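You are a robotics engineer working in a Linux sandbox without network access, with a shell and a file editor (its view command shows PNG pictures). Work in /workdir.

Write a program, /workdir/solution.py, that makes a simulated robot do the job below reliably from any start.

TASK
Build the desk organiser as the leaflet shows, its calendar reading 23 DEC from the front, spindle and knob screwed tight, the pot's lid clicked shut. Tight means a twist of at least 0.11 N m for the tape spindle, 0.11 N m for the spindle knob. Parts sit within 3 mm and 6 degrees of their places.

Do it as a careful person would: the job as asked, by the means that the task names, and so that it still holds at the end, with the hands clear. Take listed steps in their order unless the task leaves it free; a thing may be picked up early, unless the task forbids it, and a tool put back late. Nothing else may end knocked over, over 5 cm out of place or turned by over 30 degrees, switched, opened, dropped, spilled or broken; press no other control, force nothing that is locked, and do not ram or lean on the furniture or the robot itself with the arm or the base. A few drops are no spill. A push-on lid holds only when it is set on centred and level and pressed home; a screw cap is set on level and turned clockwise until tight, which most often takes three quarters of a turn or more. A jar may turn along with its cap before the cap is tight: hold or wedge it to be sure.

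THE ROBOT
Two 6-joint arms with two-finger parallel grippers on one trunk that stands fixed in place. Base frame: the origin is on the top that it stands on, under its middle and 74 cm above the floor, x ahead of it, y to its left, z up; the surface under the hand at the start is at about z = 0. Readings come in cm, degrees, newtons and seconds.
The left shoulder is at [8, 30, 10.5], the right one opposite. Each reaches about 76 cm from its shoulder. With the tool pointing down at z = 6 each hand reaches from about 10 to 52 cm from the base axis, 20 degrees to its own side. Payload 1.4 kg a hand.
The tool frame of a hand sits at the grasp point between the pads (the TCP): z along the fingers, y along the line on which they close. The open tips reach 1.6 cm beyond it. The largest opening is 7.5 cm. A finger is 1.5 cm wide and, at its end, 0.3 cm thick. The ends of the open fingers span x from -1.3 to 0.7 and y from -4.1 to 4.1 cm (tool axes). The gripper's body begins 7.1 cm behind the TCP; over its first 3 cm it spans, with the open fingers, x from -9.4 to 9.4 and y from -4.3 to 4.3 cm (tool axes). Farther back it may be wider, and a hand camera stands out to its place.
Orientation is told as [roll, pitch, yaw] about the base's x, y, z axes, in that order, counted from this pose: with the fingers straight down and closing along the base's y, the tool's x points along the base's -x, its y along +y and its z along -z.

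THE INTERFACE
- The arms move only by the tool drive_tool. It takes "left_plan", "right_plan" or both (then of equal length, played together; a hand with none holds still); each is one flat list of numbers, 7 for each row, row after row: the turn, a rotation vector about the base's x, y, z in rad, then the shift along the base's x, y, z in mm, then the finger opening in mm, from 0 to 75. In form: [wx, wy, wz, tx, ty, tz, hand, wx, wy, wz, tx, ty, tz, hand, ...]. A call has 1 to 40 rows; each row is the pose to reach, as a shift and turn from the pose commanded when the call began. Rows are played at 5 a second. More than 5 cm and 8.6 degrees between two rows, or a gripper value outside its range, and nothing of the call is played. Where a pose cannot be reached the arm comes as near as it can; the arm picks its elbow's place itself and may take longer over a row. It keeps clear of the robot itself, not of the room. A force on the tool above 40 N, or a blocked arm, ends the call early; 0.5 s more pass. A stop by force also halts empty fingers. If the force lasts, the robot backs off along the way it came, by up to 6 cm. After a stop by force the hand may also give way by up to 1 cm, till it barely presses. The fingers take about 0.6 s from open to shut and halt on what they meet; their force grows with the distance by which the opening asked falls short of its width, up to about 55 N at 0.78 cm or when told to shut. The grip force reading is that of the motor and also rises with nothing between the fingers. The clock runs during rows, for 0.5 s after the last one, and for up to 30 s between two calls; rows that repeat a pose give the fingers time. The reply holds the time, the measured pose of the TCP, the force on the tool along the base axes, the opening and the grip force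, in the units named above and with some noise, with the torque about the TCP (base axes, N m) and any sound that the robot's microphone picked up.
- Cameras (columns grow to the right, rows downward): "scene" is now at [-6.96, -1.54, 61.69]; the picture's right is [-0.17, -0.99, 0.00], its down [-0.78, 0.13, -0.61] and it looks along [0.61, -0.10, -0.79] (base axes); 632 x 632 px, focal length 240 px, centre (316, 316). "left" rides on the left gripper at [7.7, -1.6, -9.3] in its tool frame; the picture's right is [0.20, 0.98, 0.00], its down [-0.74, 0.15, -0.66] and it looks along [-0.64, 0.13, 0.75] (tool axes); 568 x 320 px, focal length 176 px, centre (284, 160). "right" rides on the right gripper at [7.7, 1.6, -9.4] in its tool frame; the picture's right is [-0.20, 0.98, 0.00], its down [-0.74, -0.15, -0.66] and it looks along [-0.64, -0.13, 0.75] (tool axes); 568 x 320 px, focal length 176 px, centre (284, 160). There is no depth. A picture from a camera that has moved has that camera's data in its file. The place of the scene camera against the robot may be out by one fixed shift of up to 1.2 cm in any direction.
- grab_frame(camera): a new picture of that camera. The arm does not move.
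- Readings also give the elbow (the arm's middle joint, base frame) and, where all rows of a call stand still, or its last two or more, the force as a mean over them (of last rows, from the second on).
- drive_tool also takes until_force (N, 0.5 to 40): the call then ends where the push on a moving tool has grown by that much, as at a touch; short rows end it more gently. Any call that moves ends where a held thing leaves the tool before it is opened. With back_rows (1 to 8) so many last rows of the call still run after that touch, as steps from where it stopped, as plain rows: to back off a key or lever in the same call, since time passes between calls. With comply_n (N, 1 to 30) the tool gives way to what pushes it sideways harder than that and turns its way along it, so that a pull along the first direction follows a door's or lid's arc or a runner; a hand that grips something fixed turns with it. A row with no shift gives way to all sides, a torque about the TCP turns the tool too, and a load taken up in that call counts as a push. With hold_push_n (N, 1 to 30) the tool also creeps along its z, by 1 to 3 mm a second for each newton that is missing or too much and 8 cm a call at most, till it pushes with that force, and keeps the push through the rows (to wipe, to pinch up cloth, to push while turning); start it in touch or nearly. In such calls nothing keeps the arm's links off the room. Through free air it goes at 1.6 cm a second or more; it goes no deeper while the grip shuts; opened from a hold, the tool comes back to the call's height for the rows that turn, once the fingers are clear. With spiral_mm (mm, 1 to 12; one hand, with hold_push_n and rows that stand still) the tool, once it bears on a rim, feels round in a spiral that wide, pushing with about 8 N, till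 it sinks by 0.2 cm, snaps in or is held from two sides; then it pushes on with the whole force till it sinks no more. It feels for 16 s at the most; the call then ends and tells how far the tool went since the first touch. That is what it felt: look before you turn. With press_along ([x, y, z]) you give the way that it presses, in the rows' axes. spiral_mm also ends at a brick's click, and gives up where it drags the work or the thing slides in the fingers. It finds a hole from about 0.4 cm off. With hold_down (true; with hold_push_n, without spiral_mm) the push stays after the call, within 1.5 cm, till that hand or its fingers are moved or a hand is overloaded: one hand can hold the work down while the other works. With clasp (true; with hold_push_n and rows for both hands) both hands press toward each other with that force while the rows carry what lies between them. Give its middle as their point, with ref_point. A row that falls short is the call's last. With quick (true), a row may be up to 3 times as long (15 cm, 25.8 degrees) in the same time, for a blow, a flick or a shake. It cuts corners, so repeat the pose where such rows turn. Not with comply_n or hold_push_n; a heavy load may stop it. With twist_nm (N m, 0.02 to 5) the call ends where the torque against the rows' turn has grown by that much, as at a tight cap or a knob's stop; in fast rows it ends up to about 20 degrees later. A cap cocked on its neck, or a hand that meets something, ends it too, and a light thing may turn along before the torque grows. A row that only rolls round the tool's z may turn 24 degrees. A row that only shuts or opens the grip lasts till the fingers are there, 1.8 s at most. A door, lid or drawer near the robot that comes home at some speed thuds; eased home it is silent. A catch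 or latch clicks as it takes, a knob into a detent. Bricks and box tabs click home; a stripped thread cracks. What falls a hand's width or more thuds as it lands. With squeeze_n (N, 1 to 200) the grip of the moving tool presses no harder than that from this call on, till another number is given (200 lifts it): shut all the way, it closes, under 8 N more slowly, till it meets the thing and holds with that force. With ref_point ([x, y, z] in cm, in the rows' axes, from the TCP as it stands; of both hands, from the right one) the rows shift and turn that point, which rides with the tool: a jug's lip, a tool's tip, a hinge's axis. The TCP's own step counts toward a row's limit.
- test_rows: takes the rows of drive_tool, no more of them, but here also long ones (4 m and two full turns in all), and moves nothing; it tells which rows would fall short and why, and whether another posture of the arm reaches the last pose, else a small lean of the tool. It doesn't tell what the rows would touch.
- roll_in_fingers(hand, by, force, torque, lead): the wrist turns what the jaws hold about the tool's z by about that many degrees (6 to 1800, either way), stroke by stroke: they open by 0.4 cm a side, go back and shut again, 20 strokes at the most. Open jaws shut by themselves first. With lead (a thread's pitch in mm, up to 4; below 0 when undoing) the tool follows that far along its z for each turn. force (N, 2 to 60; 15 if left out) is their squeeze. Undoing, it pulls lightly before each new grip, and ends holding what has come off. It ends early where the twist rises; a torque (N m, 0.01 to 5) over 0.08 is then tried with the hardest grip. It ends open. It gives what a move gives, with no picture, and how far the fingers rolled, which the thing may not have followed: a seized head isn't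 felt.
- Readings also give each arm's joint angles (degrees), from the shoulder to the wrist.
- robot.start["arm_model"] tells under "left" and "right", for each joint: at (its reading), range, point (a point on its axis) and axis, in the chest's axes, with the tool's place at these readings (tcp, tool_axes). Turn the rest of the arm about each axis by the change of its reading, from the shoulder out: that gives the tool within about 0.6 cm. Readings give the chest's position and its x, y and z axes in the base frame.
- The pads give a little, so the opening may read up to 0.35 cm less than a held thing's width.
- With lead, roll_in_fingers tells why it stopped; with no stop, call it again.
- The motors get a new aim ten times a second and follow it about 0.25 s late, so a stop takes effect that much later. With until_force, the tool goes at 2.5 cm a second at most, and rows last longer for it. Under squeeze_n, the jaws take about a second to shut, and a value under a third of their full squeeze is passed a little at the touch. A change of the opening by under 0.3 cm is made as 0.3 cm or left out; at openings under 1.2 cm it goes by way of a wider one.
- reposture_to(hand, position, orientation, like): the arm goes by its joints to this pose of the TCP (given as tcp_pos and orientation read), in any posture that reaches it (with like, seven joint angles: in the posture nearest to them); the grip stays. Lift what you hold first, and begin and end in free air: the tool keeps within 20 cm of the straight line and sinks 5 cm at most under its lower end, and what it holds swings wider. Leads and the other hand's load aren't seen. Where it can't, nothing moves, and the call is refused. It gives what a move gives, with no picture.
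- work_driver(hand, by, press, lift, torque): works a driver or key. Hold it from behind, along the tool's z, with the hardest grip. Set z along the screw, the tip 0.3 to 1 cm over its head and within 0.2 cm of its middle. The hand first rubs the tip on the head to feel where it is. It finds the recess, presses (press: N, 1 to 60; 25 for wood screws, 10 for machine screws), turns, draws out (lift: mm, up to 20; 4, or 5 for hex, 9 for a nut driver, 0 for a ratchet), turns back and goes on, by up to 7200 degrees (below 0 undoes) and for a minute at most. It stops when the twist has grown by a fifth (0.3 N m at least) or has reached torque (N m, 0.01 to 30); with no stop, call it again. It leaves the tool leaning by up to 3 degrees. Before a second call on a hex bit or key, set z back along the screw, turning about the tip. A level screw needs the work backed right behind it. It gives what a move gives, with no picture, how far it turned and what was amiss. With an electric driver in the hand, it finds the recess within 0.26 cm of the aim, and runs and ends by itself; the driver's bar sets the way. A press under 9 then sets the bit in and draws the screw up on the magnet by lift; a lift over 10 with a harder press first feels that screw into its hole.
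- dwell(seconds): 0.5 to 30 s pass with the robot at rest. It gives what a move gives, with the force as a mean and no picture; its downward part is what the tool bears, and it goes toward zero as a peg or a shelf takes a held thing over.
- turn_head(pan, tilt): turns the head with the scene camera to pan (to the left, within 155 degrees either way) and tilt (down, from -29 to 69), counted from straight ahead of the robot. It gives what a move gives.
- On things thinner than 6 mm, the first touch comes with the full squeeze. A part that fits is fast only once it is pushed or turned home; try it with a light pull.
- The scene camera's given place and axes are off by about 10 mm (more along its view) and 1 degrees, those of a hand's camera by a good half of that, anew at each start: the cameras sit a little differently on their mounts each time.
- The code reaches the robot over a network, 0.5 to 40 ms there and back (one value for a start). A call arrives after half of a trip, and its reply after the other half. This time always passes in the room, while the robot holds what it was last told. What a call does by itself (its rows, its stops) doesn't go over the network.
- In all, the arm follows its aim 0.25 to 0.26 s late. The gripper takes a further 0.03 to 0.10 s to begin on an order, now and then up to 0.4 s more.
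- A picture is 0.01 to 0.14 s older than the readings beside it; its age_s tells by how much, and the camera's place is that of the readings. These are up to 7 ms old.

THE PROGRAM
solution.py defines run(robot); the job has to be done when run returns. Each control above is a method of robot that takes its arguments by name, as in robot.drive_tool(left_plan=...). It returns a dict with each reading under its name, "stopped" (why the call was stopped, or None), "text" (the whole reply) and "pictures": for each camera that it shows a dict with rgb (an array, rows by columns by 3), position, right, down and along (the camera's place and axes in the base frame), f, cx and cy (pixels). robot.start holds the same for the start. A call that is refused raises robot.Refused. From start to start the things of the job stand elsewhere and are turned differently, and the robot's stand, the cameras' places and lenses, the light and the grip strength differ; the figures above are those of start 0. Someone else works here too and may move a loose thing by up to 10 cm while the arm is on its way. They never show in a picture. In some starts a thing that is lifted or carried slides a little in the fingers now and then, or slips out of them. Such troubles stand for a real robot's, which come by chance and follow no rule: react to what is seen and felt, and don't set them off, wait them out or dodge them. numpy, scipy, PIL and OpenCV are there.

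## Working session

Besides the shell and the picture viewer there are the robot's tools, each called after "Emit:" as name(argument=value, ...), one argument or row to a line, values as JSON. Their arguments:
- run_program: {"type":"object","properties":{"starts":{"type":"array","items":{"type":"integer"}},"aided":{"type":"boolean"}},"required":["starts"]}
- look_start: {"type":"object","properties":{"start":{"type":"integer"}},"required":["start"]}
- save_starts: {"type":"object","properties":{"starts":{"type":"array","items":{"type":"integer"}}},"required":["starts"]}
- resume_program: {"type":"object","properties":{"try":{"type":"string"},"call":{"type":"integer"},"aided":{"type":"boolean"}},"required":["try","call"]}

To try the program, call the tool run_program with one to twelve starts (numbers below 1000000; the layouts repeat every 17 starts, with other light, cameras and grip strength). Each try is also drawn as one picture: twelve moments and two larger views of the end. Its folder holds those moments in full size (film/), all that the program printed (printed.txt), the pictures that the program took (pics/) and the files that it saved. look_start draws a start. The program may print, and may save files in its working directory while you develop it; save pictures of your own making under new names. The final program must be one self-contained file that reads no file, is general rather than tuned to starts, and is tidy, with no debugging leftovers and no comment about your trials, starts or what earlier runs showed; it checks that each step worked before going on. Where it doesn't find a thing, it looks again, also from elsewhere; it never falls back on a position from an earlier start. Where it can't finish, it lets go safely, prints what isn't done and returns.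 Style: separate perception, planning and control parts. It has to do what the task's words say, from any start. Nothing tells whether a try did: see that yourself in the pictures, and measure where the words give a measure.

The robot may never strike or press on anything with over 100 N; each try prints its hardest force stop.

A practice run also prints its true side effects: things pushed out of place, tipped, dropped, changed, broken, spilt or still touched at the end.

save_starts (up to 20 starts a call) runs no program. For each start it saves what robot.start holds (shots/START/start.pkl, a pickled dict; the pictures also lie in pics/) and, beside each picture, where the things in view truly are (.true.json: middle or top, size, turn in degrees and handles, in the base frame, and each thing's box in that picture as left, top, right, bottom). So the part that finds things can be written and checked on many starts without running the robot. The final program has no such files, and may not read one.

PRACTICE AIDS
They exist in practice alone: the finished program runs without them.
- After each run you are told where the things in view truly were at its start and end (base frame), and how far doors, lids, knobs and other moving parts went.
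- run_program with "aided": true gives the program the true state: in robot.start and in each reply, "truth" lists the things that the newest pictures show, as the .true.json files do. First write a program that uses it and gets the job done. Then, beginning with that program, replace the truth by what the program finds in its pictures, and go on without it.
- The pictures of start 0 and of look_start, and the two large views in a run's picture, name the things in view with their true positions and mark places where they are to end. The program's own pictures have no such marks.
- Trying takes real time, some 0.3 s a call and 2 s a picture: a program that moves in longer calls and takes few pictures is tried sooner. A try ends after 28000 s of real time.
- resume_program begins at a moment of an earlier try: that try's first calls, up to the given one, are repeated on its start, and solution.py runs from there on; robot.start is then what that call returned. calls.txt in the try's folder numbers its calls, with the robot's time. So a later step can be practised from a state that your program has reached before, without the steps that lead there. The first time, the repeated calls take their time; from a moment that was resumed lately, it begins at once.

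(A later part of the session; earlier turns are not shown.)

```bash
cd /workdir; sed -n 251,479p src/40_world.py; cat src/50_routes.py
```

```text
        around = corners + 0.8 * unit((corners - place[:3, 3]) * [1, 1, 0])
        floors = self.floor(np.vstack([around, place[:3, 3]]))
        flat = abs(floors - corners[:, 2].min()).max() < 0.15
        covariance = doubt(0.6, 0.06 if flat else 0.4, 1.0 if flat else 9.0, 9, place)
        if thing.kind.round:
            covariance[5], covariance[:, 5] = 0, 0
        return place, covariance, None

    def hidden_share(self, side, tool, target, opening, without=None):
        """How much of the place round a point the hand's camera would not see from a tool pose."""
        back = inverse(tool @ self.cameras[side].local)
        solids = [(solid, tool @ place) for solid, place in gripper_solids(opening)]
        for thing in self.known():
            if thing is not without and not thing.fixture and norm((thing.pose[:3, 3] - target)[:2]) > 2:
                solids += thing.placed_solids()
        points = apply(back, target + np.c_[circle(1.8, sides=8), np.zeros(8)])
        return hidden(points, [(solid, back @ place, 0.0) for solid, place in solids]).mean()

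    # Tracking

    def see(self, camera, picture, things=None):
        """Takes in what one picture shows of some things, or of all."""
        view = View(camera, picture, self.whites.get(camera))
        self.whites[camera] = view.white
        self.looks += 1
        if camera in SIDES:
            hand = self.hands[camera]
            hand.follow(camera_reading(picture) @ inverse(self.mounts[camera]))
            if hand.opening > 3.5 and hand.finger_fits < 8 and not self.load_of(hand):
                fit = self.fit(view, hand, finger_shape(hand.opening), [])
                if fit.quality > 0.8:
                    self.accept(view, hand, fit, 0.04, 0.1)
                    hand.finger_fits += 1
        for thing in sorted(things or self.known(), key=lambda t: (t is not self.base, not t.fixture, -t.seen)):
            if thing.known:
                self.track(view, thing)
        return view

    def blockers(self, view, thing):
        back = inverse(self.cameras[view.camera].pose)
        rows = [(solid, back @ place, 0.15) for side in SIDES for solid, place in self.arm_solids(side)]
        for other in self.known():
            if other is not thing:
                margin = -0.1 if other.fixture or other.seated else 0.05
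                rows += [(solid, back @ place, margin) for solid, place in other.placed_solids()]
        return rows

    def fit(self, view, frame, shape, blockers, extra=0.0):
        camera = self.cameras[view.camera]
        expected, slopes = relation(camera, frame)
        covariance = self.belief.spread(slopes) + extra + doubt(0.02, 0.02, 0.05, 0.05)
        return Fit(view, shape, expected, covariance, camera.pose[2, :3], blockers)

    def accept(self, view, frame, fit, shift_error, turn_error):
        """Takes in a fit, allowing for errors that its edges share."""
        _, slopes = relation(self.cameras[view.camera], frame)
        trust = np.linalg.inv(np.eye(6) + fit.information @ doubt(shift_error, shift_error, turn_error, turn_error))
        self.belief.absorb(slopes, trust @ fit.information, trust @ fit.wish)

    def confirm(self, view, thing, fit, blockers):
        error = norm(fit.place[:3, 3]) * (0.0006 if thing is self.base else 0.0012)
        error *= 4 if thing.name == "leaflet" else 1
        self.accept(view, thing, fit, error, error / thing.shape.radius / DEG * 1.5)
        thing.seen, thing.misses = self.looks, 0
        thing.sure |= view.camera in SIDES and fit.quality > 0.8 and fit.share > 0.45 and fit.length > 70
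        if thing.sure:
            thing.last_seen, thing.searched = thing.pose[:3, 3], 0.0
        if len(thing.kind.turns) > 1 and not (thing.seated or thing.holder):
            thing.read_faces(view, fit.place, blockers)

    def track(self, view, thing):
        """Follows a thing that should be in view; one that is plainly not there is lost."""
        place = inverse(self.cameras[view.camera].pose) @ thing.pose
        if not view.shows(apply(place, thing.shape.edges[::8, :3])).any():
            return
        blockers = self.blockers(view, thing)
        fit = self.fit(view, thing, thing.shape, blockers)
        if fit.length < 40:
            return
        if thing.holder and fit.quality < 0.85 and self.notice_slide(view, thing, fit, blockers):
            return
        if fit.quality > 0.72:
            self.confirm(view, thing, fit, blockers)
        elif (fit.share > 0.3 or thing is self.base and fit.length > 300) and (not thing.seated or self.base.seen == self.looks):
            self.retrieve(view, thing, fit, blockers)

    def notice_slide(self, view, part, plain, blockers):
        """Tries whether a held part has slid down between the pads."""
        slide = doubt(0.15, 0.7, 0, 0, part.pose) + part.play(inverse(part.local), 0, 0, 0.5, 4)
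        fit = self.fit(view, part, part.shape, blockers, slide)
        slid = fit.quality > max(0.72, plain.quality + 0.15) and norm(fit.step[:3] - plain.step[:3]) > 0.35
        if slid:
            part.loosen(slide)
            self.confirm(view, part, fit, blockers)
        return slid

    def retrieve(self, view, thing, failed, blockers):
        """Tries whether a thing has only shifted a little. A part that is done is not readily doubted."""
        if thing.done and (thing.kind.threaded or failed.quality > 0.6):
            return
        if thing.fixture:
            shift = doubt(0.6, 0.05, 0.1, 2, thing.pose)
        else:
            shift = doubt(0.5, 0.4, 7, 0 if thing.kind.round else 8)
        fit = self.fit(view, thing, thing.shape, blockers, shift)
        sunk = thing.seated and not thing.kind.proud and seat_error(self, thing)[0][2] + fit.step[2] < -0.12
        plain_view = failed.share > 0.5 or thing is self.base and failed.length > 300
        if fit.quality > max(0.8, failed.quality + 0.15) and fit.share > 0.3 and not sunk:
            thing.loosen(shift)
            self.confirm(view, thing, fit, blockers)
        elif max(fit.quality, failed.quality) < 0.55 and plain_view and not (thing.holder or thing.fastened):
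            thing.misses += 2 if failed.length > 120 else 1
            if thing.misses >= (4 if thing.fixture or thing.seated else 2):
                thing.lose()

    # Searching

    def search(self, view):
        """Looks in one picture for the things that are missing, the large ones first."""
        for thing in sorted(self.missing(), key=lambda t: (not t.fixture, t.name == "leaflet", -t.shape.radius)):
            if thing.fixture or all(other.known for other in self.things.values() if other.fixture):
                self.find(view, thing)
        points = apply(inverse(self.cameras[view.camera].pose), self.ground)
        clear = view.shows(points, 12)
        clear[clear] = ~hidden(points[clear], self.blockers(view, None))
        for thing in self.missing():
            thing.searched += clear * (view.focal / np.linalg.norm(points, axis=1) / 5) ** 2

    def likely_place(self, thing):
        """Where a missing thing was last seen, else the board on which it comes."""
        if thing.last_seen is not None:
            return thing.last_seen
        board = self.things[thing.kind.board]
        return board.pose[:3, 3] if board.known and not thing.fixture else self.ground.mean(0)

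    def cover(self, view, thing):
        """The pixels that something known already explains."""
        back = inverse(self.cameras[view.camera].pose)
        solids = self.arm_solids("left") + self.arm_solids("right")
        for other in self.known():
            if thing.fixture or not other.fixture or other.name == "leaflet":
                solids += other.placed_solids()
        mask = np.zeros(view.rgb.shape[:2], np.uint8)
        for solid, place in solids:
            corners = apply(back @ place, solid.corners)
            if (corners[:, 2] > 1).mean() > 0.6:
                cv2.fillConvexPoly(mask, view.hull(corners), 1, shift=4)
        return mask > 0

    def guesses(self, thing):
        """The places to try for a thing, in groups. Each row of a group is a rotation with its positions."""
        kind = thing.kind
        if thing.fixture:
            half = {"tray": (-72, -10), "rack": (5, 46)}.get(thing.name, (-35, 20))
            spots = grid_points((38, 62) if thing.name == "leaflet" else (15, 48), half, 1.5)
            yaws = np.arange(-90, 90, 6) if thing is self.base else np.arange(-30, 31, 6)
            return [[(rot_z(yaw * DEG), np.c_[spots, np.zeros(len(spots))]) for yaw in yaws]]
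        spots = grid_points(*WORK_AREA, 0.4 if kind.key_colour == "metal" else 0.8)
        floors = self.floor(spots)

        def resting(rests):
            return [(rot_z(yaw * DEG) @ rest, np.c_[spots, floors - (thing.shape.corners @ rest[2]).min()]) for rest in rests
                    for yaw in ([0] if kind.round and rest is UPRIGHT else range(0, kind.period, 15))]

        homes = [self.things["rack"].pose @ slot for slot in kind.slots]
        if thing.last_seen is not None:
            homes.append(seat_pose(self, thing))
        return [resting(kind.rests) + [(home[:3, :3], home[None, :3, 3]) for home in homes], resting(kind.falls * thing.strayed)]

    def candidates(self, view, kind, guesses, covered):
        """The few guesses at which a thing's colour best fills its outline."""
        back = inverse(self.cameras[view.camera].pose)
        signs = (view.match(kind.key_colour) * ~covered).astype(np.float32)
        middle = kind.key_corners.mean(0)
        inner = middle + (kind.key_corners[np.linspace(0, len(kind.key_corners) - 1, 8).astype(int)] - middle) * 0.7
        outer = middle + (inner - middle) * 2.2
        rough = []
        for rotation, places in guesses:
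            places = places[view.shows(apply(back, places + rotation @ middle))]
            for chunk in np.array_split(places, len(places) // 30000 + 1) if len(places) else ():
                inside, outside = (view.sample(signs, view.project(apply(back, chunk[:, None] + points @ rotation.T)))
                                   for points in (inner, outer))
                scores = inside.mean(1) - (SURROUND[kind.key_colour] - 0.1) * outside.mean(1)
                rough += [(scores[i], pose(chunk[i], rotation)) for i in np.argsort(-scores)[:60] if scores[i] > 0.15]
        rough = [place for _, place in sorted(rough, key=lambda row: -row[0])[:400]]
        fills = [view.fill(kind.key_colour, apply(back @ place, kind.key_corners), covered) for place in rough]
        chosen = []
        for index in np.argsort(fills)[::-1]:
            if fills[index] < 0.25 or len(chosen) == 6:
                break
            gaps = [difference(rough[index], other) for other in chosen]
            near = [gap for gap in gaps if norm(gap[:3]) < 5]
            if len(near) < 3 and all(norm(gap[:3]) > 2 or norm(gap[3:]) > 0.5 for gap in near):
                chosen.append(rough[index])
        return chosen

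    def variants(self, thing, place):
        """Other poses with much the same outline: the base turned about, or a part that leans on a board's edge."""
        if thing is self.base:
            return [place @ pose(rotation=rot_z(math.pi))]
        corners = thing.shape.corners @ place[:3, :3].T
        floors = self.floor(place[:3, 3] + corners)
        if thing.fixture or np.ptp(floors) < 0.3:
            return []
        uphill = unit((floors - floors.mean()) @ corners * [1, 1, 0])
        tilt = rot(np.cross(uphill, Z) * math.asin(min(np.ptp(floors) / np.ptp(corners @ uphill) / 0.75, 0.7)))
        return [pose((*place[:2, 3], floors.min() - (corners @ tilt[2]).min()), tilt @ place[:3, :3])]

    def find(self, view, thing):
        """Fits a missing thing at each likely pose, and takes the best fit if it is convincing."""
        covered = self.cover(view, thing)
        places = [place for group in self.guesses(thing) for place in self.candidates(view, thing.kind, group, covered)]
        needed, best = 0.85 if thing is self.base else 0.7, None
        for place in places + [other for place in places for other in self.variants(thing, place)]:
            estimate = self.at_rest(thing, place)
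            thing.found(*estimate)
            blockers = self.blockers(view, thing)
            fit = self.fit(view, thing, thing.shape, blockers)
            thing.placed = False
            fill = view.fill(thing.kind.key_colour, apply(fit.place, thing.kind.key_corners), covered)
            merit = fit.quality + 0.5 * fill
            if fit.quality > needed and fit.share > 0.4 and fill > 0.3 and (best is None or merit > best[0]):
                best = merit, estimate, fit, blockers
        if best:
            thing.found(*best[1])
            if thing.parent is None:
                # The first guess came from this picture too, and must not count as a second measurement.
                thing.loosen(doubt(6, 0, 0, 0, thing.pose))
            self.confirm(view, thing, *best[2:])
# ---------------------------------------------------------------------------
# Planning: free space, routes and viewpoints
# ---------------------------------------------------------------------------

ROOM = 1.6
TALLEST_PART = 10.5
# How far the gripper goes for a radian of each joint.
LEVERS = np.array([40, 35, 30, 24, 18, 12])
PARKED = {"left": hand_pose((26, 44, 17), 35 * DEG, 8 * DEG), "right": hand_pose((6, -56, 17), -90 * DEG, 8 * DEG)}


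def padded(points, pad):
    return np.c_[points, np.full(len(points), pad)]


@functools.cache
def surface_of(solid, step):
    return solid.surface(step)


def gripper_body(opening):
    """Points on the gripper, each with the padding that it needs."""
    fingers = [padded(surface_of(solid, 0.7 if solid.centre[2] > -2 else 1.3) + side * opening / 2 * Y, 0.0)
               for side, solid in FINGER_SOLIDS]
    return np.vstack(fingers + [padded(surface_of(solid, 2.4), 0.4) for solid in (RAIL, MOTOR, CAMERA_ARM)])


def loaded_body(opening, part, in_hand):
    load = [padded(apply(in_hand, surface_of(solid, 1.2)), 0.0) for solid in part.shape.solids]
    return np.vstack([gripper_body(opening)] + load)


class Space:
    """What one arm can run into; alone takes it that the other arm has made way.
    Each obstacle has the clearance that a grasp should keep from it."""

    def __init__(self, world, side, without=None, alone=False):
        self.hand = world.hands[side]
        other_arm = [] if alone else world.arm_solids(SIDES[1 - SIDES.index(side)])
        rows = [(solid, place, 1.0, ROOM) for solid, place in other_arm + [(POST, pose())]]
        for thing in world.known():
            if thing is not without and thing.parent is not self.hand:
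                pad = 0.7 if thing.name == "leaflet" or not (thing.sure or thing.fixture) else 0.0
                wish = 0.3 if thing.fixture and not pad else 0.8 if thing.seated else ROOM
                rows += [(solid, place, pad, wish) for solid, place in thing.placed_solids()]
        self.obstacles = [row[:3] for row in rows]
        self.wishes = np.array([0.3, 0.3] + [row[3] for row in rows])
        self.blind = bool(world.missing())
        self.camera = world.mounts[side][:3, 3] + (0.6, 0, -0.6)

    def own_gap(self, joints):
        """How far the camera keeps from its own upper arm, and the palm from the shoulder."""
        points, _, tools = self.hand.chain.frames(joints)
        camera, palm = (apply_each(tools, np.array([self.camera, (-1, 0, -6)])) - points[:, [1]]).swapaxes(0, 1)
        along = unit(points[:, 2] - points[:, 1])
        beside = camera - along * (camera * along).sum(1, keepdims=True).clip(0, Chain.UPPER)
        return np.minimum(np.linalg.norm(beside, axis=1) - 6.6, np.linalg.norm(palm, axis=1) - 11.7)

    def gaps(self, joints, body):
        """For each posture, its distance from the table, from its own arm and from each obstacle."""
        points, tools = self.hand.frames_at(joints)
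        shares = np.linspace(0.2, 1, 5)[:, None]
        links = [points[:, [i]] + shares * (points[:, [i + 1]] - points[:, [i]]) for i in (2, 3)]
        cloud = np.concatenate([apply_each(tools, body[:, :3])] + links, 1)
        pads = np.r_[body[:, 3], np.full(10, 4.5)]
        lowest = cloud[..., 2] - pads
        gaps = np.full((len(joints), len(self.wishes)), 2 * ROOM)
        gaps[:, 0], gaps[:, 1] = lowest.min(1), self.own_gap(joints)
        low, high = (cloud - pads[:, None]).min(1), (cloud + pads[:, None]).max(1)
        for column, (solid, place, pad) in enumerate(self.obstacles, 2):
            corners = apply(place, solid.corners)
            least, most = corners.min(0) - 2 * ROOM - pad, corners.max(0) + 2 * ROOM + pad
            near = ((high > least) & (low < most)).all(1)
            rows, columns = np.nonzero(near[:, None] & (lowest < most[2]))
            if len(rows):
                distances = solid.distance(apply(inverse(place), cloud[rows, columns])) - pads[columns] - pad
                np.minimum.at(gaps[:, column], rows, distances)
        return gaps

    def clearance(self, joints, body):
        """For each posture, its clearance and how little a route should like it."""
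        gaps = self.gaps(joints, body)
        clearance = np.minimum(gaps.min(1), gaps[:, 0] - TALLEST_PART * self.blind)
        return clearance, 0.5 * np.maximum(2 * ROOM - clearance, 0) ** 2 + 0.3 * np.maximum(TALLEST_PART + ROOM - gaps[:, 0], 0)

    def room_to_open(self, opening):
        """The nearest posture in which the fingers can safely take another opening."""
        here, change = self.hand.joints, abs(opening - self.hand.opening)
        body = np.vstack([gripper_body(width) for width in np.linspace(self.hand.opening, opening, 2 + int(change))])
        postures = np.vstack([here, self.waypoints(here, here, 12, np.random.default_rng(0))])
        lack = np.maximum(0.8 - self.gaps(postures, body).min(1), 0)
        return postures[(np.linalg.norm((postures - here) * LEVERS, axis=1) + 100 * lack).argmin()]

    def waypoints(self, start, end, count, random):
        """Postures above and between two others; where the wrist can bend no farther, the tool leans outward."""
        chain = self.hand.chain
        shifts = random.normal(0, 0.4, (count, 3))
        shifts[:6], shifts[:, 2] = 0, 1
        shifts *= np.r_[1.5, 3, 5, 7, 10, 13, random.uniform(2, 16, count - 6)][:, None]
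        a, b = (chain.solve(shifted(chain.forward(joints), shifts)) for joints in (start, end))
        middles = a + random.uniform(0, 1, (count, 6)) * (b - a)
        middles += random.normal((0, -8, 4, 0, 0, 0), (5, 12, 12, 8, 8, 15), (count, 6)) * DEG
        return np.clip(np.vstack([a, b, middles]), chain.low + 2 * DEG, chain.high - 2 * DEG)

    def route(self, start, end, body, count=24):
        """The postures and clearances along a safe way, or None. Legs are checked once they look best."""
        if self.gaps(end[None], body).min() < -0.2:
            return None
        nodes = np.vstack([start, end, self.waypoints(start, end, count, np.random.default_rng(count))])
        clearance, dislike = self.clearance(nodes, body)

        def needed(joints):
            away = np.linalg.norm((joints[:, None] - nodes[:2]) * LEVERS, axis=2)
            return np.minimum((clearance[:2] - 0.15 + 0.1 * np.maximum(away - 8, 0)).min(1), ROOM)

        lengths = np.linalg.norm((nodes[:, None] - nodes) * LEVERS, axis=2)
        weights = np.where(clearance >= needed(nodes), 1 + dislike, math.inf)
        costs, legs = (lengths + 1e-6) * (weights[:, None] + weights) / 2 + 1, {}
        while len(legs) < 25 * count:
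            _, before = dijkstra(costs, indices=0, return_predecessors=True)
            if before[1] < 0:
                break
            way = [(before[1], 1)]
            while way[0][0]:
                way.insert(0, (before[way[0][0]], way[0][0]))
            if all(leg in legs for leg in way):
                return [np.concatenate(column) for column in zip(*(legs[leg] for leg in way))]
            for a, b in set(way) - set(legs):
                joints = np.linspace(nodes[a], nodes[b], 2 + int(lengths[a, b] / 1.5))
                gaps, dislikes = self.clearance(joints, body)
                legs[a, b] = joints, gaps
                costs[a, b] = lengths[a, b] * (1 + dislikes.mean()) + 1 if (gaps >= needed(joints)).all() else math.inf
        return self.route(start, end, body, 3 * count) if count < 70 else None


def reach_cost(hand, joints):
    margin = hand.chain.margin(joints)
    return np.where(margin > DEG, 3 * DEG / np.maximum(margin, DEG), math.inf)


def next_sight(world, part, busy):
    """A thing that is still in doubt and the point to look at for it, or None twice."""
    here = world.hands[busy or "right"].pose[:3, 3]
    sights = [(thing, thing.pose[:3, 3]) for thing in world.known()
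              if not (thing.fixture or thing.holder or thing.sure and (thing.legible or thing is not part))]
    for thing in world.missing():
        near = np.exp(-0.5 * (np.linalg.norm(world.ground - world.likely_place(thing), axis=1) / 13) ** 2)
        chance = (near + 0.01) / (1 + thing.searched) ** 2
        spread = np.exp(-(np.linalg.norm(world.ground[:, None] - world.ground, axis=2) / 8) ** 2)
        sights.append((thing, world.ground[(spread @ chance).argmax()]))
    return min(sights, key=lambda sight: norm(sight[1] - here), default=(None, None))


def plan_view(world, thing, target, earlier, busy, sides):
    """An arm and its posture for a close look at a point, unlike the earlier camera places."""
    shapes = np.array(list(itertools.product(np.arange(-180, 180, 15) * DEG, (0, 5, 11), (4 * DEG, 14 * DEG, 28 * DEG))))
    yaws, backs, leans = shapes.T
    spots = target * [1, 1, 0] - backs[:, None] * (rot_z(yaws) @ X) + 15.5 * Z
    tools, options = hand_pose(spots, yaws, leans), []
    for side in sides:
        hand = world.hands[side]
        joints = hand.joints_for(tools)
        cameras = tools @ world.cameras[side].local
        sight = target - cameras[:, :3, 3]
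        costs = reach_cost(hand, joints) + np.linalg.norm(sight, axis=1) / 4 + 1.5 * (side != busy)
        costs += np.linalg.norm((joints - hand.joints) * LEVERS, axis=1) / 40
        costs += 8 * np.maximum(0.85 - (unit(sight) * cameras[:, :3, 2]).sum(1), 0)
        if thing.known and thing.kind.round and not thing.legible:
            costs -= 15 * abs(unit(sight) @ thing.pose[:3, 2])
        if thing.known and thing.kind.slots and thing.last_seen is not None:
            costs -= 8 * abs(unit(sight) @ thing.pose[:3, 1])
        for place in earlier:
            costs += 6 * np.exp(-(np.linalg.norm(cameras[:, :3, 3] - place, axis=1) / 8) ** 2)
        options += [(costs[i], side, joints[i], tools[i]) for i in np.argsort(costs)[:40] if costs[i] < math.inf]
    spaces, best = {side: Space(world, side, alone=True) for side in sides}, (math.inf, None, None)
    for cost, side, joints, tool in sorted(options, key=lambda row: row[0]):
        if cost < best[0] and spaces[side].gaps(joints[None], gripper_body(WIDEST)).min() > ROOM:
            cost += 8 * world.hidden_share(side, tool, target, WIDEST)
            best = min(best, (cost, side, joints), key=lambda row: row[0])
    return best[1:]
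```

```bash
cd /workdir; cat src/55_moves.py src/60_arm.py
```

```text
# ---------------------------------------------------------------------------
# Planning: grasps, and the moves that bring a part to its seat
# ---------------------------------------------------------------------------

PICK_GAP, TIGHT_GAP, RELEASE_GAP = 0.7, 0.35, 0.2
REGRASP_COST = 6.0
# grasp is the tool's pose in the part's axes, and opening that of the fingers round the part's width.
# spot is the part's pose on the table, or None for its seat, where it is to be turned by spin.
Move = collections.namedtuple("Move", "side grasp width opening spin spot")


@functools.cache
def grasps_of(kind):
    """Tool poses in a part's axes, the width between the pads in each, and its cost."""
    rows = []
    for grip in kind.grips:
        first = X if grip.closing @ Z else -Z
        for angle in np.arange(-180, 180, 7.5):
            along = rot(grip.closing * angle * DEG) @ first
            rotation = np.c_[np.cross(grip.closing, along), grip.closing, along]
            rows += [(pose(point - depth * along, rotation), grip.width, 0.4 * i + 0.8 * k + 1.5 * abs(point[0]))
                     for i, point in enumerate(grip.points) for k, depth in enumerate(grip.depths)
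                     if abs(angle) <= grip.lean]
    return [np.array(column) for column in zip(*rows)]


def way_out(tool):
    """The most upward direction in which open fingers can leave what is between them."""
    return unit(Z - tool[:3, 1] * tool[2, 1])


def way_out_length(part, place, tool):
    """How far the open fingers have to go to be clear of the part."""
    top = apply(place, part.shape.corners)[:, 2].max()
    return max(top + 1.0 - apply(tool, 1.6 * Z)[2], 2.0)


def screw_stroke(world, side, part, grasp, sense):
    """The postures along the longest stroke that an arm can make round a part on its stud."""
    hand, seat = world.hands[side], seat_pose(world, part)
    angles = sense * np.arange(48) * 5 * DEG
    heights = seat_error(world, part)[0][2] + PITCH * np.minimum(angles, 0) / (2 * math.pi)
    spins = rot_z(yaw_of(inverse(seat) @ hand.pose @ inverse(grasp)) + angles)
    joints = hand.joints_for(seat @ pose(heights[:, None] * Z, spins) @ grasp)
    margins = hand.chain.margin(joints)
    gaps = Space(world, side, part).gaps(joints, gripper_body(part.shape.size[0] + 2 * PICK_GAP))
    free = (margins >= min(4 * DEG, margins[0])) & (gaps >= np.minimum(0.3, gaps[0] - 0.2)).all(1)
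    return np.vstack([hand.joints, joints[1:max(2, np.r_[free, False].argmin())]])


def free_spots(world, part):
    """Poses in which the part could be put down on flat, open ground."""
    points = grid_points((13, 46), (-62, 24), 3.0)
    radius = part.shape.radius
    around = world.floor((points[:, None] + circle(radius + 1, sides=12)).reshape(-1, 2)).reshape(len(points), -1)
    floors = world.floor(points)
    room = np.linalg.norm(points[:, None] - [hand.chain.foot[:2] for hand in world.hands.values()], axis=2).min(1) - 12
    for thing in world.known():
        if thing is not part and thing.name not in ("tray", "rack"):
            level = apply(inverse(thing.pose), np.c_[points, floors + 1])
            room = np.minimum(room, thing.shape.distance(level) - radius)
    merit = np.where((np.ptp(np.c_[around, floors], axis=1) < 0.1) & (room > 1.5), np.minimum(room, 7), -math.inf)
    merit -= 0.06 * sum(np.linalg.norm(points - place[:2, 3], axis=1) for place in (part.pose, seat_pose(world, part)))
    attitudes = []
    for rest, turn in itertools.product(part.kind.rests, [UPRIGHT] if part.kind.round else part.kind.turns):
        if abs(rest @ turn @ part.shape.size)[2] < 5 or part.kind.round:
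            attitudes += [rot_z(yaw * DEG) @ rest @ turn for yaw in range(0, 360 if part.kind.round else part.kind.period, 15)]
    attitudes = np.reshape(attitudes, (-1, 3, 3))
    heights = -(attitudes[:, 2] @ part.shape.corners.T).min(1)
    spots = []
    while len(spots) < 12 and merit.max() > -math.inf:
        best = merit.argmax()
        spots.append(pose(np.r_[points[best], floors[best]] + heights[:, None] * Z, attitudes))
        merit[np.linalg.norm(points - points[best], axis=1) < 7] = -math.inf
    return np.reshape(spots, (-1, 4, 4))


class MovePlanner:
    """Searches for the cheapest chain of picks and placings, with either arm, from where a part
    lies to its seat. Costs are rough at first, and are made exact only along the best chain."""

    def __init__(self, world, part, gap):
        self.world, self.part, self.kind, self.gap = world, part, part.kind, gap
        self.grasps, self.widths, self.preferences = grasps_of(part.kind)
        if part.holder:
            self.grasps = np.concatenate([inverse(part.local)[None], self.grasps])
            self.widths, self.preferences = np.r_[part.held_width + 0.1, self.widths], np.r_[0, self.preferences]
        self.spaces = {side: Space(world, side, part, alone=True) for side in SIDES}
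        self.places, self.roles = np.zeros((0, 4, 4)), np.zeros(0, str)
        self.costs, self.exact = np.zeros((0, 2 * len(self.grasps))), set()
        self.add(part.pose @ self.kind.spins, "source")
        if part.holder:
            held = (0, len(self.grasps) * (part.holder is world.hands[SIDES[1]]))
            self.costs[:] = math.inf
            self.costs[held], self.exact = 0.0, {held}
        self.add(seat_pose(world, part) @ self.kind.spins, "seat")

    def add(self, places, role):
        upward = np.einsum("pi,gij->pgj", places[:, 2], self.grasps)
        down, cant = -upward[..., 2], abs(upward[..., 1])
        bottoms = (places[:, 2, :3] @ self.part.shape.corners.T).min(1) + places[:, 2, 3]
        lowest = (upward[..., :3] @ GRIPPER_PROFILE.T).min(-1) + upward[..., 3]
        fit = (down > 0.3) & (cant < 0.4) & (lowest > bottoms[:, None] + 0.15)
        if role == "seat" and self.kind.fastening:
            fit &= self.grasps[:, 2, 2] < -0.993
        rows, columns = np.nonzero(fit)
        tools = places[rows] @ self.grasps[columns]
        costs = np.full((len(places), 2, len(self.grasps)), math.inf)
        for index, side in enumerate(SIDES):
            hand = self.world.hands[side]
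            joints = hand.joints_for(tools)
            reach = reach_cost(hand, joints) + 5 * (role == "seat" and self.kind.fastening == "screw") * (joints[:, 5] > 0)
            costs[:, index][fit] = reach + (np.arccos(down[fit].clip(-1, 1)) / (25 * DEG)) ** 2 + 4 * cant[fit]
        costs += self.preferences / 2
        for failure in self.part.failures:
            near = np.linalg.norm(tools[:, :2, 3] - failure[:2, 3], axis=1) < 4
            likeness = np.exp(((tools[:, :3, :3] * failure[:3, :3]).sum((1, 2)) - 3) / 0.15)
            costs[rows, :, columns] += (2 * near * likeness)[:, None]
        self.places, self.roles = np.concatenate([self.places, places]), np.r_[self.roles, [role] * len(places)]
        self.costs = np.vstack([self.costs, costs.reshape(-1, self.costs.shape[1])])

    def column(self, column):
        index, grasp = divmod(column, len(self.grasps))
        return SIDES[index], self.grasps[grasp], self.widths[grasp]

    def crowding(self, row, column):
        """The cost of what stands near the gripper on its way in and out."""
        side, grasp, width = self.column(column)
        space, place, seat = self.spaces[side], self.places[row], self.roles[row] == "seat"
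        tool = place @ grasp
        length = max(way_out_length(self.part, place, tool), seat * (self.kind.entry + 2.0))
        joints = space.hand.joints_for(shifted(tool, np.linspace(0, length, 6)[:, None] * way_out(tool)))
        opening = min(width + (RELEASE_GAP if seat else 2 * self.gap), WIDEST)
        body = gripper_body(opening)
        gaps = space.gaps(joints, body).min(0)
        own = (self.part.shape.distance(apply(grasp, body[:, :3])) - body[:, 3]).min()
        if min(gaps.min(), own) < (-0.1 if seat else 0.1) or space.hand.chain.margin(joints).min() < DEG / 2:
            return math.inf
        hidden_share = self.world.hidden_share(side, shifted(tool, length * Z), place[:3, 3], opening, self.part)
        return 0.6 * np.maximum(1 / (gaps.clip(0) + 0.05) - 1 / space.wishes, 0).sum() + 3 * hidden_share + 6 * hidden_share ** 4 * (not seat)

    def cheapest(self):
        """The cost of the best chain by the present costs, and its links: from, column, to."""
        ahead, stages = np.where(self.roles == "seat", 0.0, math.inf), []
        for _ in range(3 if "spot" in self.roles else 1):
            landing = self.costs + np.where(self.roles == "source", math.inf, ahead)[:, None]
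            total = self.costs + landing.min(0) + REGRASP_COST
            stages.append((total.argmin(1), landing.argmin(0)))
            ahead = np.where(self.roles == "seat", 0.0, total.min(1))
        row = np.where(self.roles == "source", ahead, math.inf).argmin()
        cost, chain = ahead[row], []
        for columns, rows in reversed(stages):
            if cost < math.inf and self.roles[row] != "seat":
                chain.append((row, columns[row], rows[columns[row]]))
                row = chain[-1][2]
        return cost, chain

    def search(self, rounds):
        for _ in range(rounds):
            cost, chain = self.cheapest()
            rough = {(row, column) for start, column, end in chain for row in (start, end)} - self.exact
            if not rough:
                return cost, chain
            for entry in rough:
                self.costs[entry] += self.crowding(*entry)
            self.exact |= rough
        unchecked = np.ones(self.costs.shape, bool)
        unchecked[tuple(zip(*self.exact))] = False
        kept, self.costs = self.costs, np.where(unchecked, math.inf, self.costs)
        best, self.costs = self.cheapest(), kept
        return best

    def first_move(self):
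        """The move to make now, or None."""
        cost, chain = self.search(400)
        if cost > 2 * REGRASP_COST + 6 and not self.part.seated:
            self.add(free_spots(self.world, self.part), "spot")
            cost, chain = self.search(300)
        if cost == math.inf:
            return None
        start, column, end = chain[0]
        side, grasp, width = self.column(column)
        spin, opening = self.kind.spins[start], min(width + 2 * self.gap, WIDEST)
        if self.roles[end] == "spot":
            return Move(side, spin @ grasp, width, opening, None, self.places[end] @ inverse(spin))
        return Move(side, spin @ grasp, width, opening, self.kind.spins[end - len(self.kind.spins)] @ inverse(spin), None)


def plan_move(world, part):
    """The next move for a part, or None; where there is little room the fingers open less widely."""
    return MovePlanner(world, part, PICK_GAP).first_move() or MovePlanner(world, part, TIGHT_GAP).first_move()
# ---------------------------------------------------------------------------
# Control: moving one arm
# ---------------------------------------------------------------------------


class Setback(Exception):
    """A step did not go as planned."""


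class Arm:
    """Brings a hand's true pose where it is wanted. Each command leads by as much as its joint trails."""

    TRAIL = Hand.FRICTION + Hand.BACKLASH
    FREE_LEAN = 24 * DEG

    def __init__(self, robot, world, side):
        self.robot, self.world, self.side = robot, world, side
        self.hand = world.hands[side]
        self.chain = self.hand.chain
        self.command, self.opening = self.hand.joints, self.hand.opening
        self.snapped = False

    def drive(self, rows, **options):
        """Plays rows of joint commands in one call. Tells whether nothing stopped the arm."""
        origin, tools = self.chain.forward(self.command), self.chain.forward(np.array(rows))
        turns = Rotation.from_matrix(tools[:, :3, :3] @ origin[:3, :3].T).as_rotvec()
        plan = np.c_[turns, 10 * (tools[:, :3, 3] - origin[:3, 3]), np.full(len(tools), 10 * min(self.opening, WIDEST))]
        try:
            reply = self.robot.drive_tool(**{f"{self.side}_plan": plan.ravel().tolist()}, **options)
        except self.robot.Refused as refusal:
            self.relax()
            raise Setback(f"a move was refused: {refusal}") from refusal
        self.world.read(reply, self.side, rows)
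        short = "out of reach" in reply["text"]
        self.command = self.hand.reading if reply["stopped"] or short else rows[-1]
        self.snapped |= any(sound in str(reply.get("heard")) for sound in ("snap", "click"))
        part = self.world.load_of(self.hand)
        if part and self.opening == 0 and self.hand.opening < part.held_width - 0.35:
            part.dropped()
            raise Setback(f"the {part.name} slipped out")
        if short:
            raise Setback("the arm fell short")
        return not reply["stopped"]

    def play(self, path, speeds, pace=7 * DEG, pause=False, **options):
        """Follows some postures, at speeds in cm a row and turning by pace a row at most;
        with pause the fingers move first."""
        tools = self.chain.forward(path)
        steps = np.diff(path, axis=0)
        lengths = np.maximum(np.linalg.norm(np.diff(tools[:, :3, 3], axis=0), axis=1),
                             0.6 * np.linalg.norm(steps * LEVERS, axis=1))
        turns = Rotation.from_matrix(tools[1:, :3, :3] @ tools[:-1, :3, :3].swapaxes(1, 2)).magnitude()
        gone = lengths.cumsum() - lengths / 2
        speeds = np.minimum(speeds, 0.3 + 0.6 * np.minimum(gone, lengths.sum() - gone))
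        times = np.r_[0, (np.maximum(lengths / speeds, turns / pace) + 1e-6).cumsum()]
        ticks = np.linspace(0, times[-1], math.ceil(times[-1]) + 1)
        postures = np.transpose([np.interp(ticks, times, column) for column in path.T])
        rows, lead, last = [self.command] * int(pause), self.lead(), self.hand.joints
        for joints in postures[1:]:
            moving = abs(joints - last) > 0.04 * DEG
            lead, last = np.where(moving, self.TRAIL * np.sign(joints - last), lead), np.where(moving, joints, last)
            rows.append(joints + lead)
        rows.append(rows[-1])
        return all(self.drive(chunk, **options) for chunk in np.array_split(rows, math.ceil(len(rows) / 40)))

    def lead(self):
        """The share of the command's lead over the readings that friction accounts for."""
        return np.clip(self.command - self.hand.joints, -1.2 * self.TRAIL, 1.2 * self.TRAIL)

    def relax(self):
        """In free air the command cannot be far from the readings."""
        self.command = self.hand.joints + self.lead()

    def ease(self):
        """Takes a hard push off whatever the tool bears on."""
        for _ in range(2):
            lag = difference(self.chain.forward(self.hand.joints), self.chain.forward(self.command))
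            if norm(lag[:3]) > 0.45 or norm(lag[3:]) > 2.5 * DEG:
                self.drive(np.linspace(self.command, self.hand.joints, 4)[1:])

    def glide(self, goal, speed=1.5, leeway=DEG, **options):
        """Moves the tool along a straight line, as far as the joints' ranges let it."""
        here, step = self.hand.joints, difference(self.hand.pose, goal)
        shares = np.linspace(0, 1, 3 + int(2 * norm(step[:3]) + 20 * norm(step[3:])))[1:]
        path = self.hand.joints_near(np.array([nudged(self.hand.pose, share * step) for share in shares]), leeway)
        within = path.clip(np.minimum(self.chain.low, here), np.maximum(self.chain.high, here))
        if abs(path - within).max() > leeway:
            raise Setback("a place is out of reach")
        return self.play(np.vstack([here, within]), speed, **options)

    def move(self, goal, speed=1.5):
        """A straight move through free air."""
        if not self.glide(goal, speed):
            raise Setback("the arm was stopped")
        self.relax()

    def settle(self, goal, tolerance, point=(0, 0, 0), height_weight=1.0):
        """Corrects the tool's pose until a point in its axes is in place."""
        for _ in range(3):
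            miss = apply(goal, point) - apply(self.hand.pose, point)
            trace("settle", miss, difference(self.hand.pose, goal)[3:] / DEG)
            if norm(miss * [1, 1, height_weight]) < tolerance and norm(difference(self.hand.pose, goal)[3:]) < tolerance / 7:
                break
            self.move(goal)

    def travel(self, joints, opening=None):
        """Goes to a posture, round everything that is known; empty fingers first take a new opening."""
        space, load = Space(self.world, self.side), self.world.load_of(self.hand)
        change = opening is not None and abs(opening - self.hand.opening) > 0.3
        if change:
            roomy = space.room_to_open(opening)
            if norm(roomy - self.hand.joints) > DEG:
                self.travel(roomy)
            self.opening = opening
        body = loaded_body(self.hand.opening, load, load.local) if load else gripper_body(self.opening)
        route = space.route(self.hand.joints, joints, body)
        if route is None:
            raise Setback("there is no free way")
        if not self.play(route[0], np.clip(route[1][1:], 0.8, 3.0 if load else 3.5), pause=change):
            raise Setback("the arm was stopped")
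        self.relax()

    def park(self):
        self.travel(self.hand.joints_for(PARKED[self.side]), None if self.world.load_of(self.hand) else WIDEST)

    def withdraw(self, part, opening):
        """Opens the fingers and takes them up and away from a part."""
        tool, self.opening = self.hand.pose, min(opening, WIDEST)
        goal = shifted(tool, (way_out_length(part, part.pose, tool) + 0.6) * way_out(tool))
        for _ in range(3):
            if self.glide(goal, 1.0, self.FREE_LEAN, pause=True) and self.hand.pose[2, 3] > goal[2, 3] - 0.5:
                return self.relax()
        raise Setback("the fingers did not come clear")

    def grip(self, squeeze):
        self.opening = 0
        self.drive([self.command], squeeze_n=squeeze)

    def rub(self, goal, sweep, drift):
        """Swings the tool to and fro about a pose, while it drifts to one side and the other."""
        swings = np.sin(np.arange(41) * math.pi / 4)
        drifts = np.interp(np.arange(41), (0, 6, 14, 36, 40), (0, 0, 1, -1, 0))
        self.play(self.hand.joints_for(shifted(goal, swings[:, None] * sweep + drifts[:, None] * drift)), 0.25)

    def press(self, goal, depth, newtons):
        """Aims below a pose, which makes the soft arm bear down, up to a force."""
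        self.drive(self.hand.joints_for(shifted(goal, -np.linspace(0.3, depth, 14)[:, None] * Z)), until_force=newtons)
        self.ease()
```

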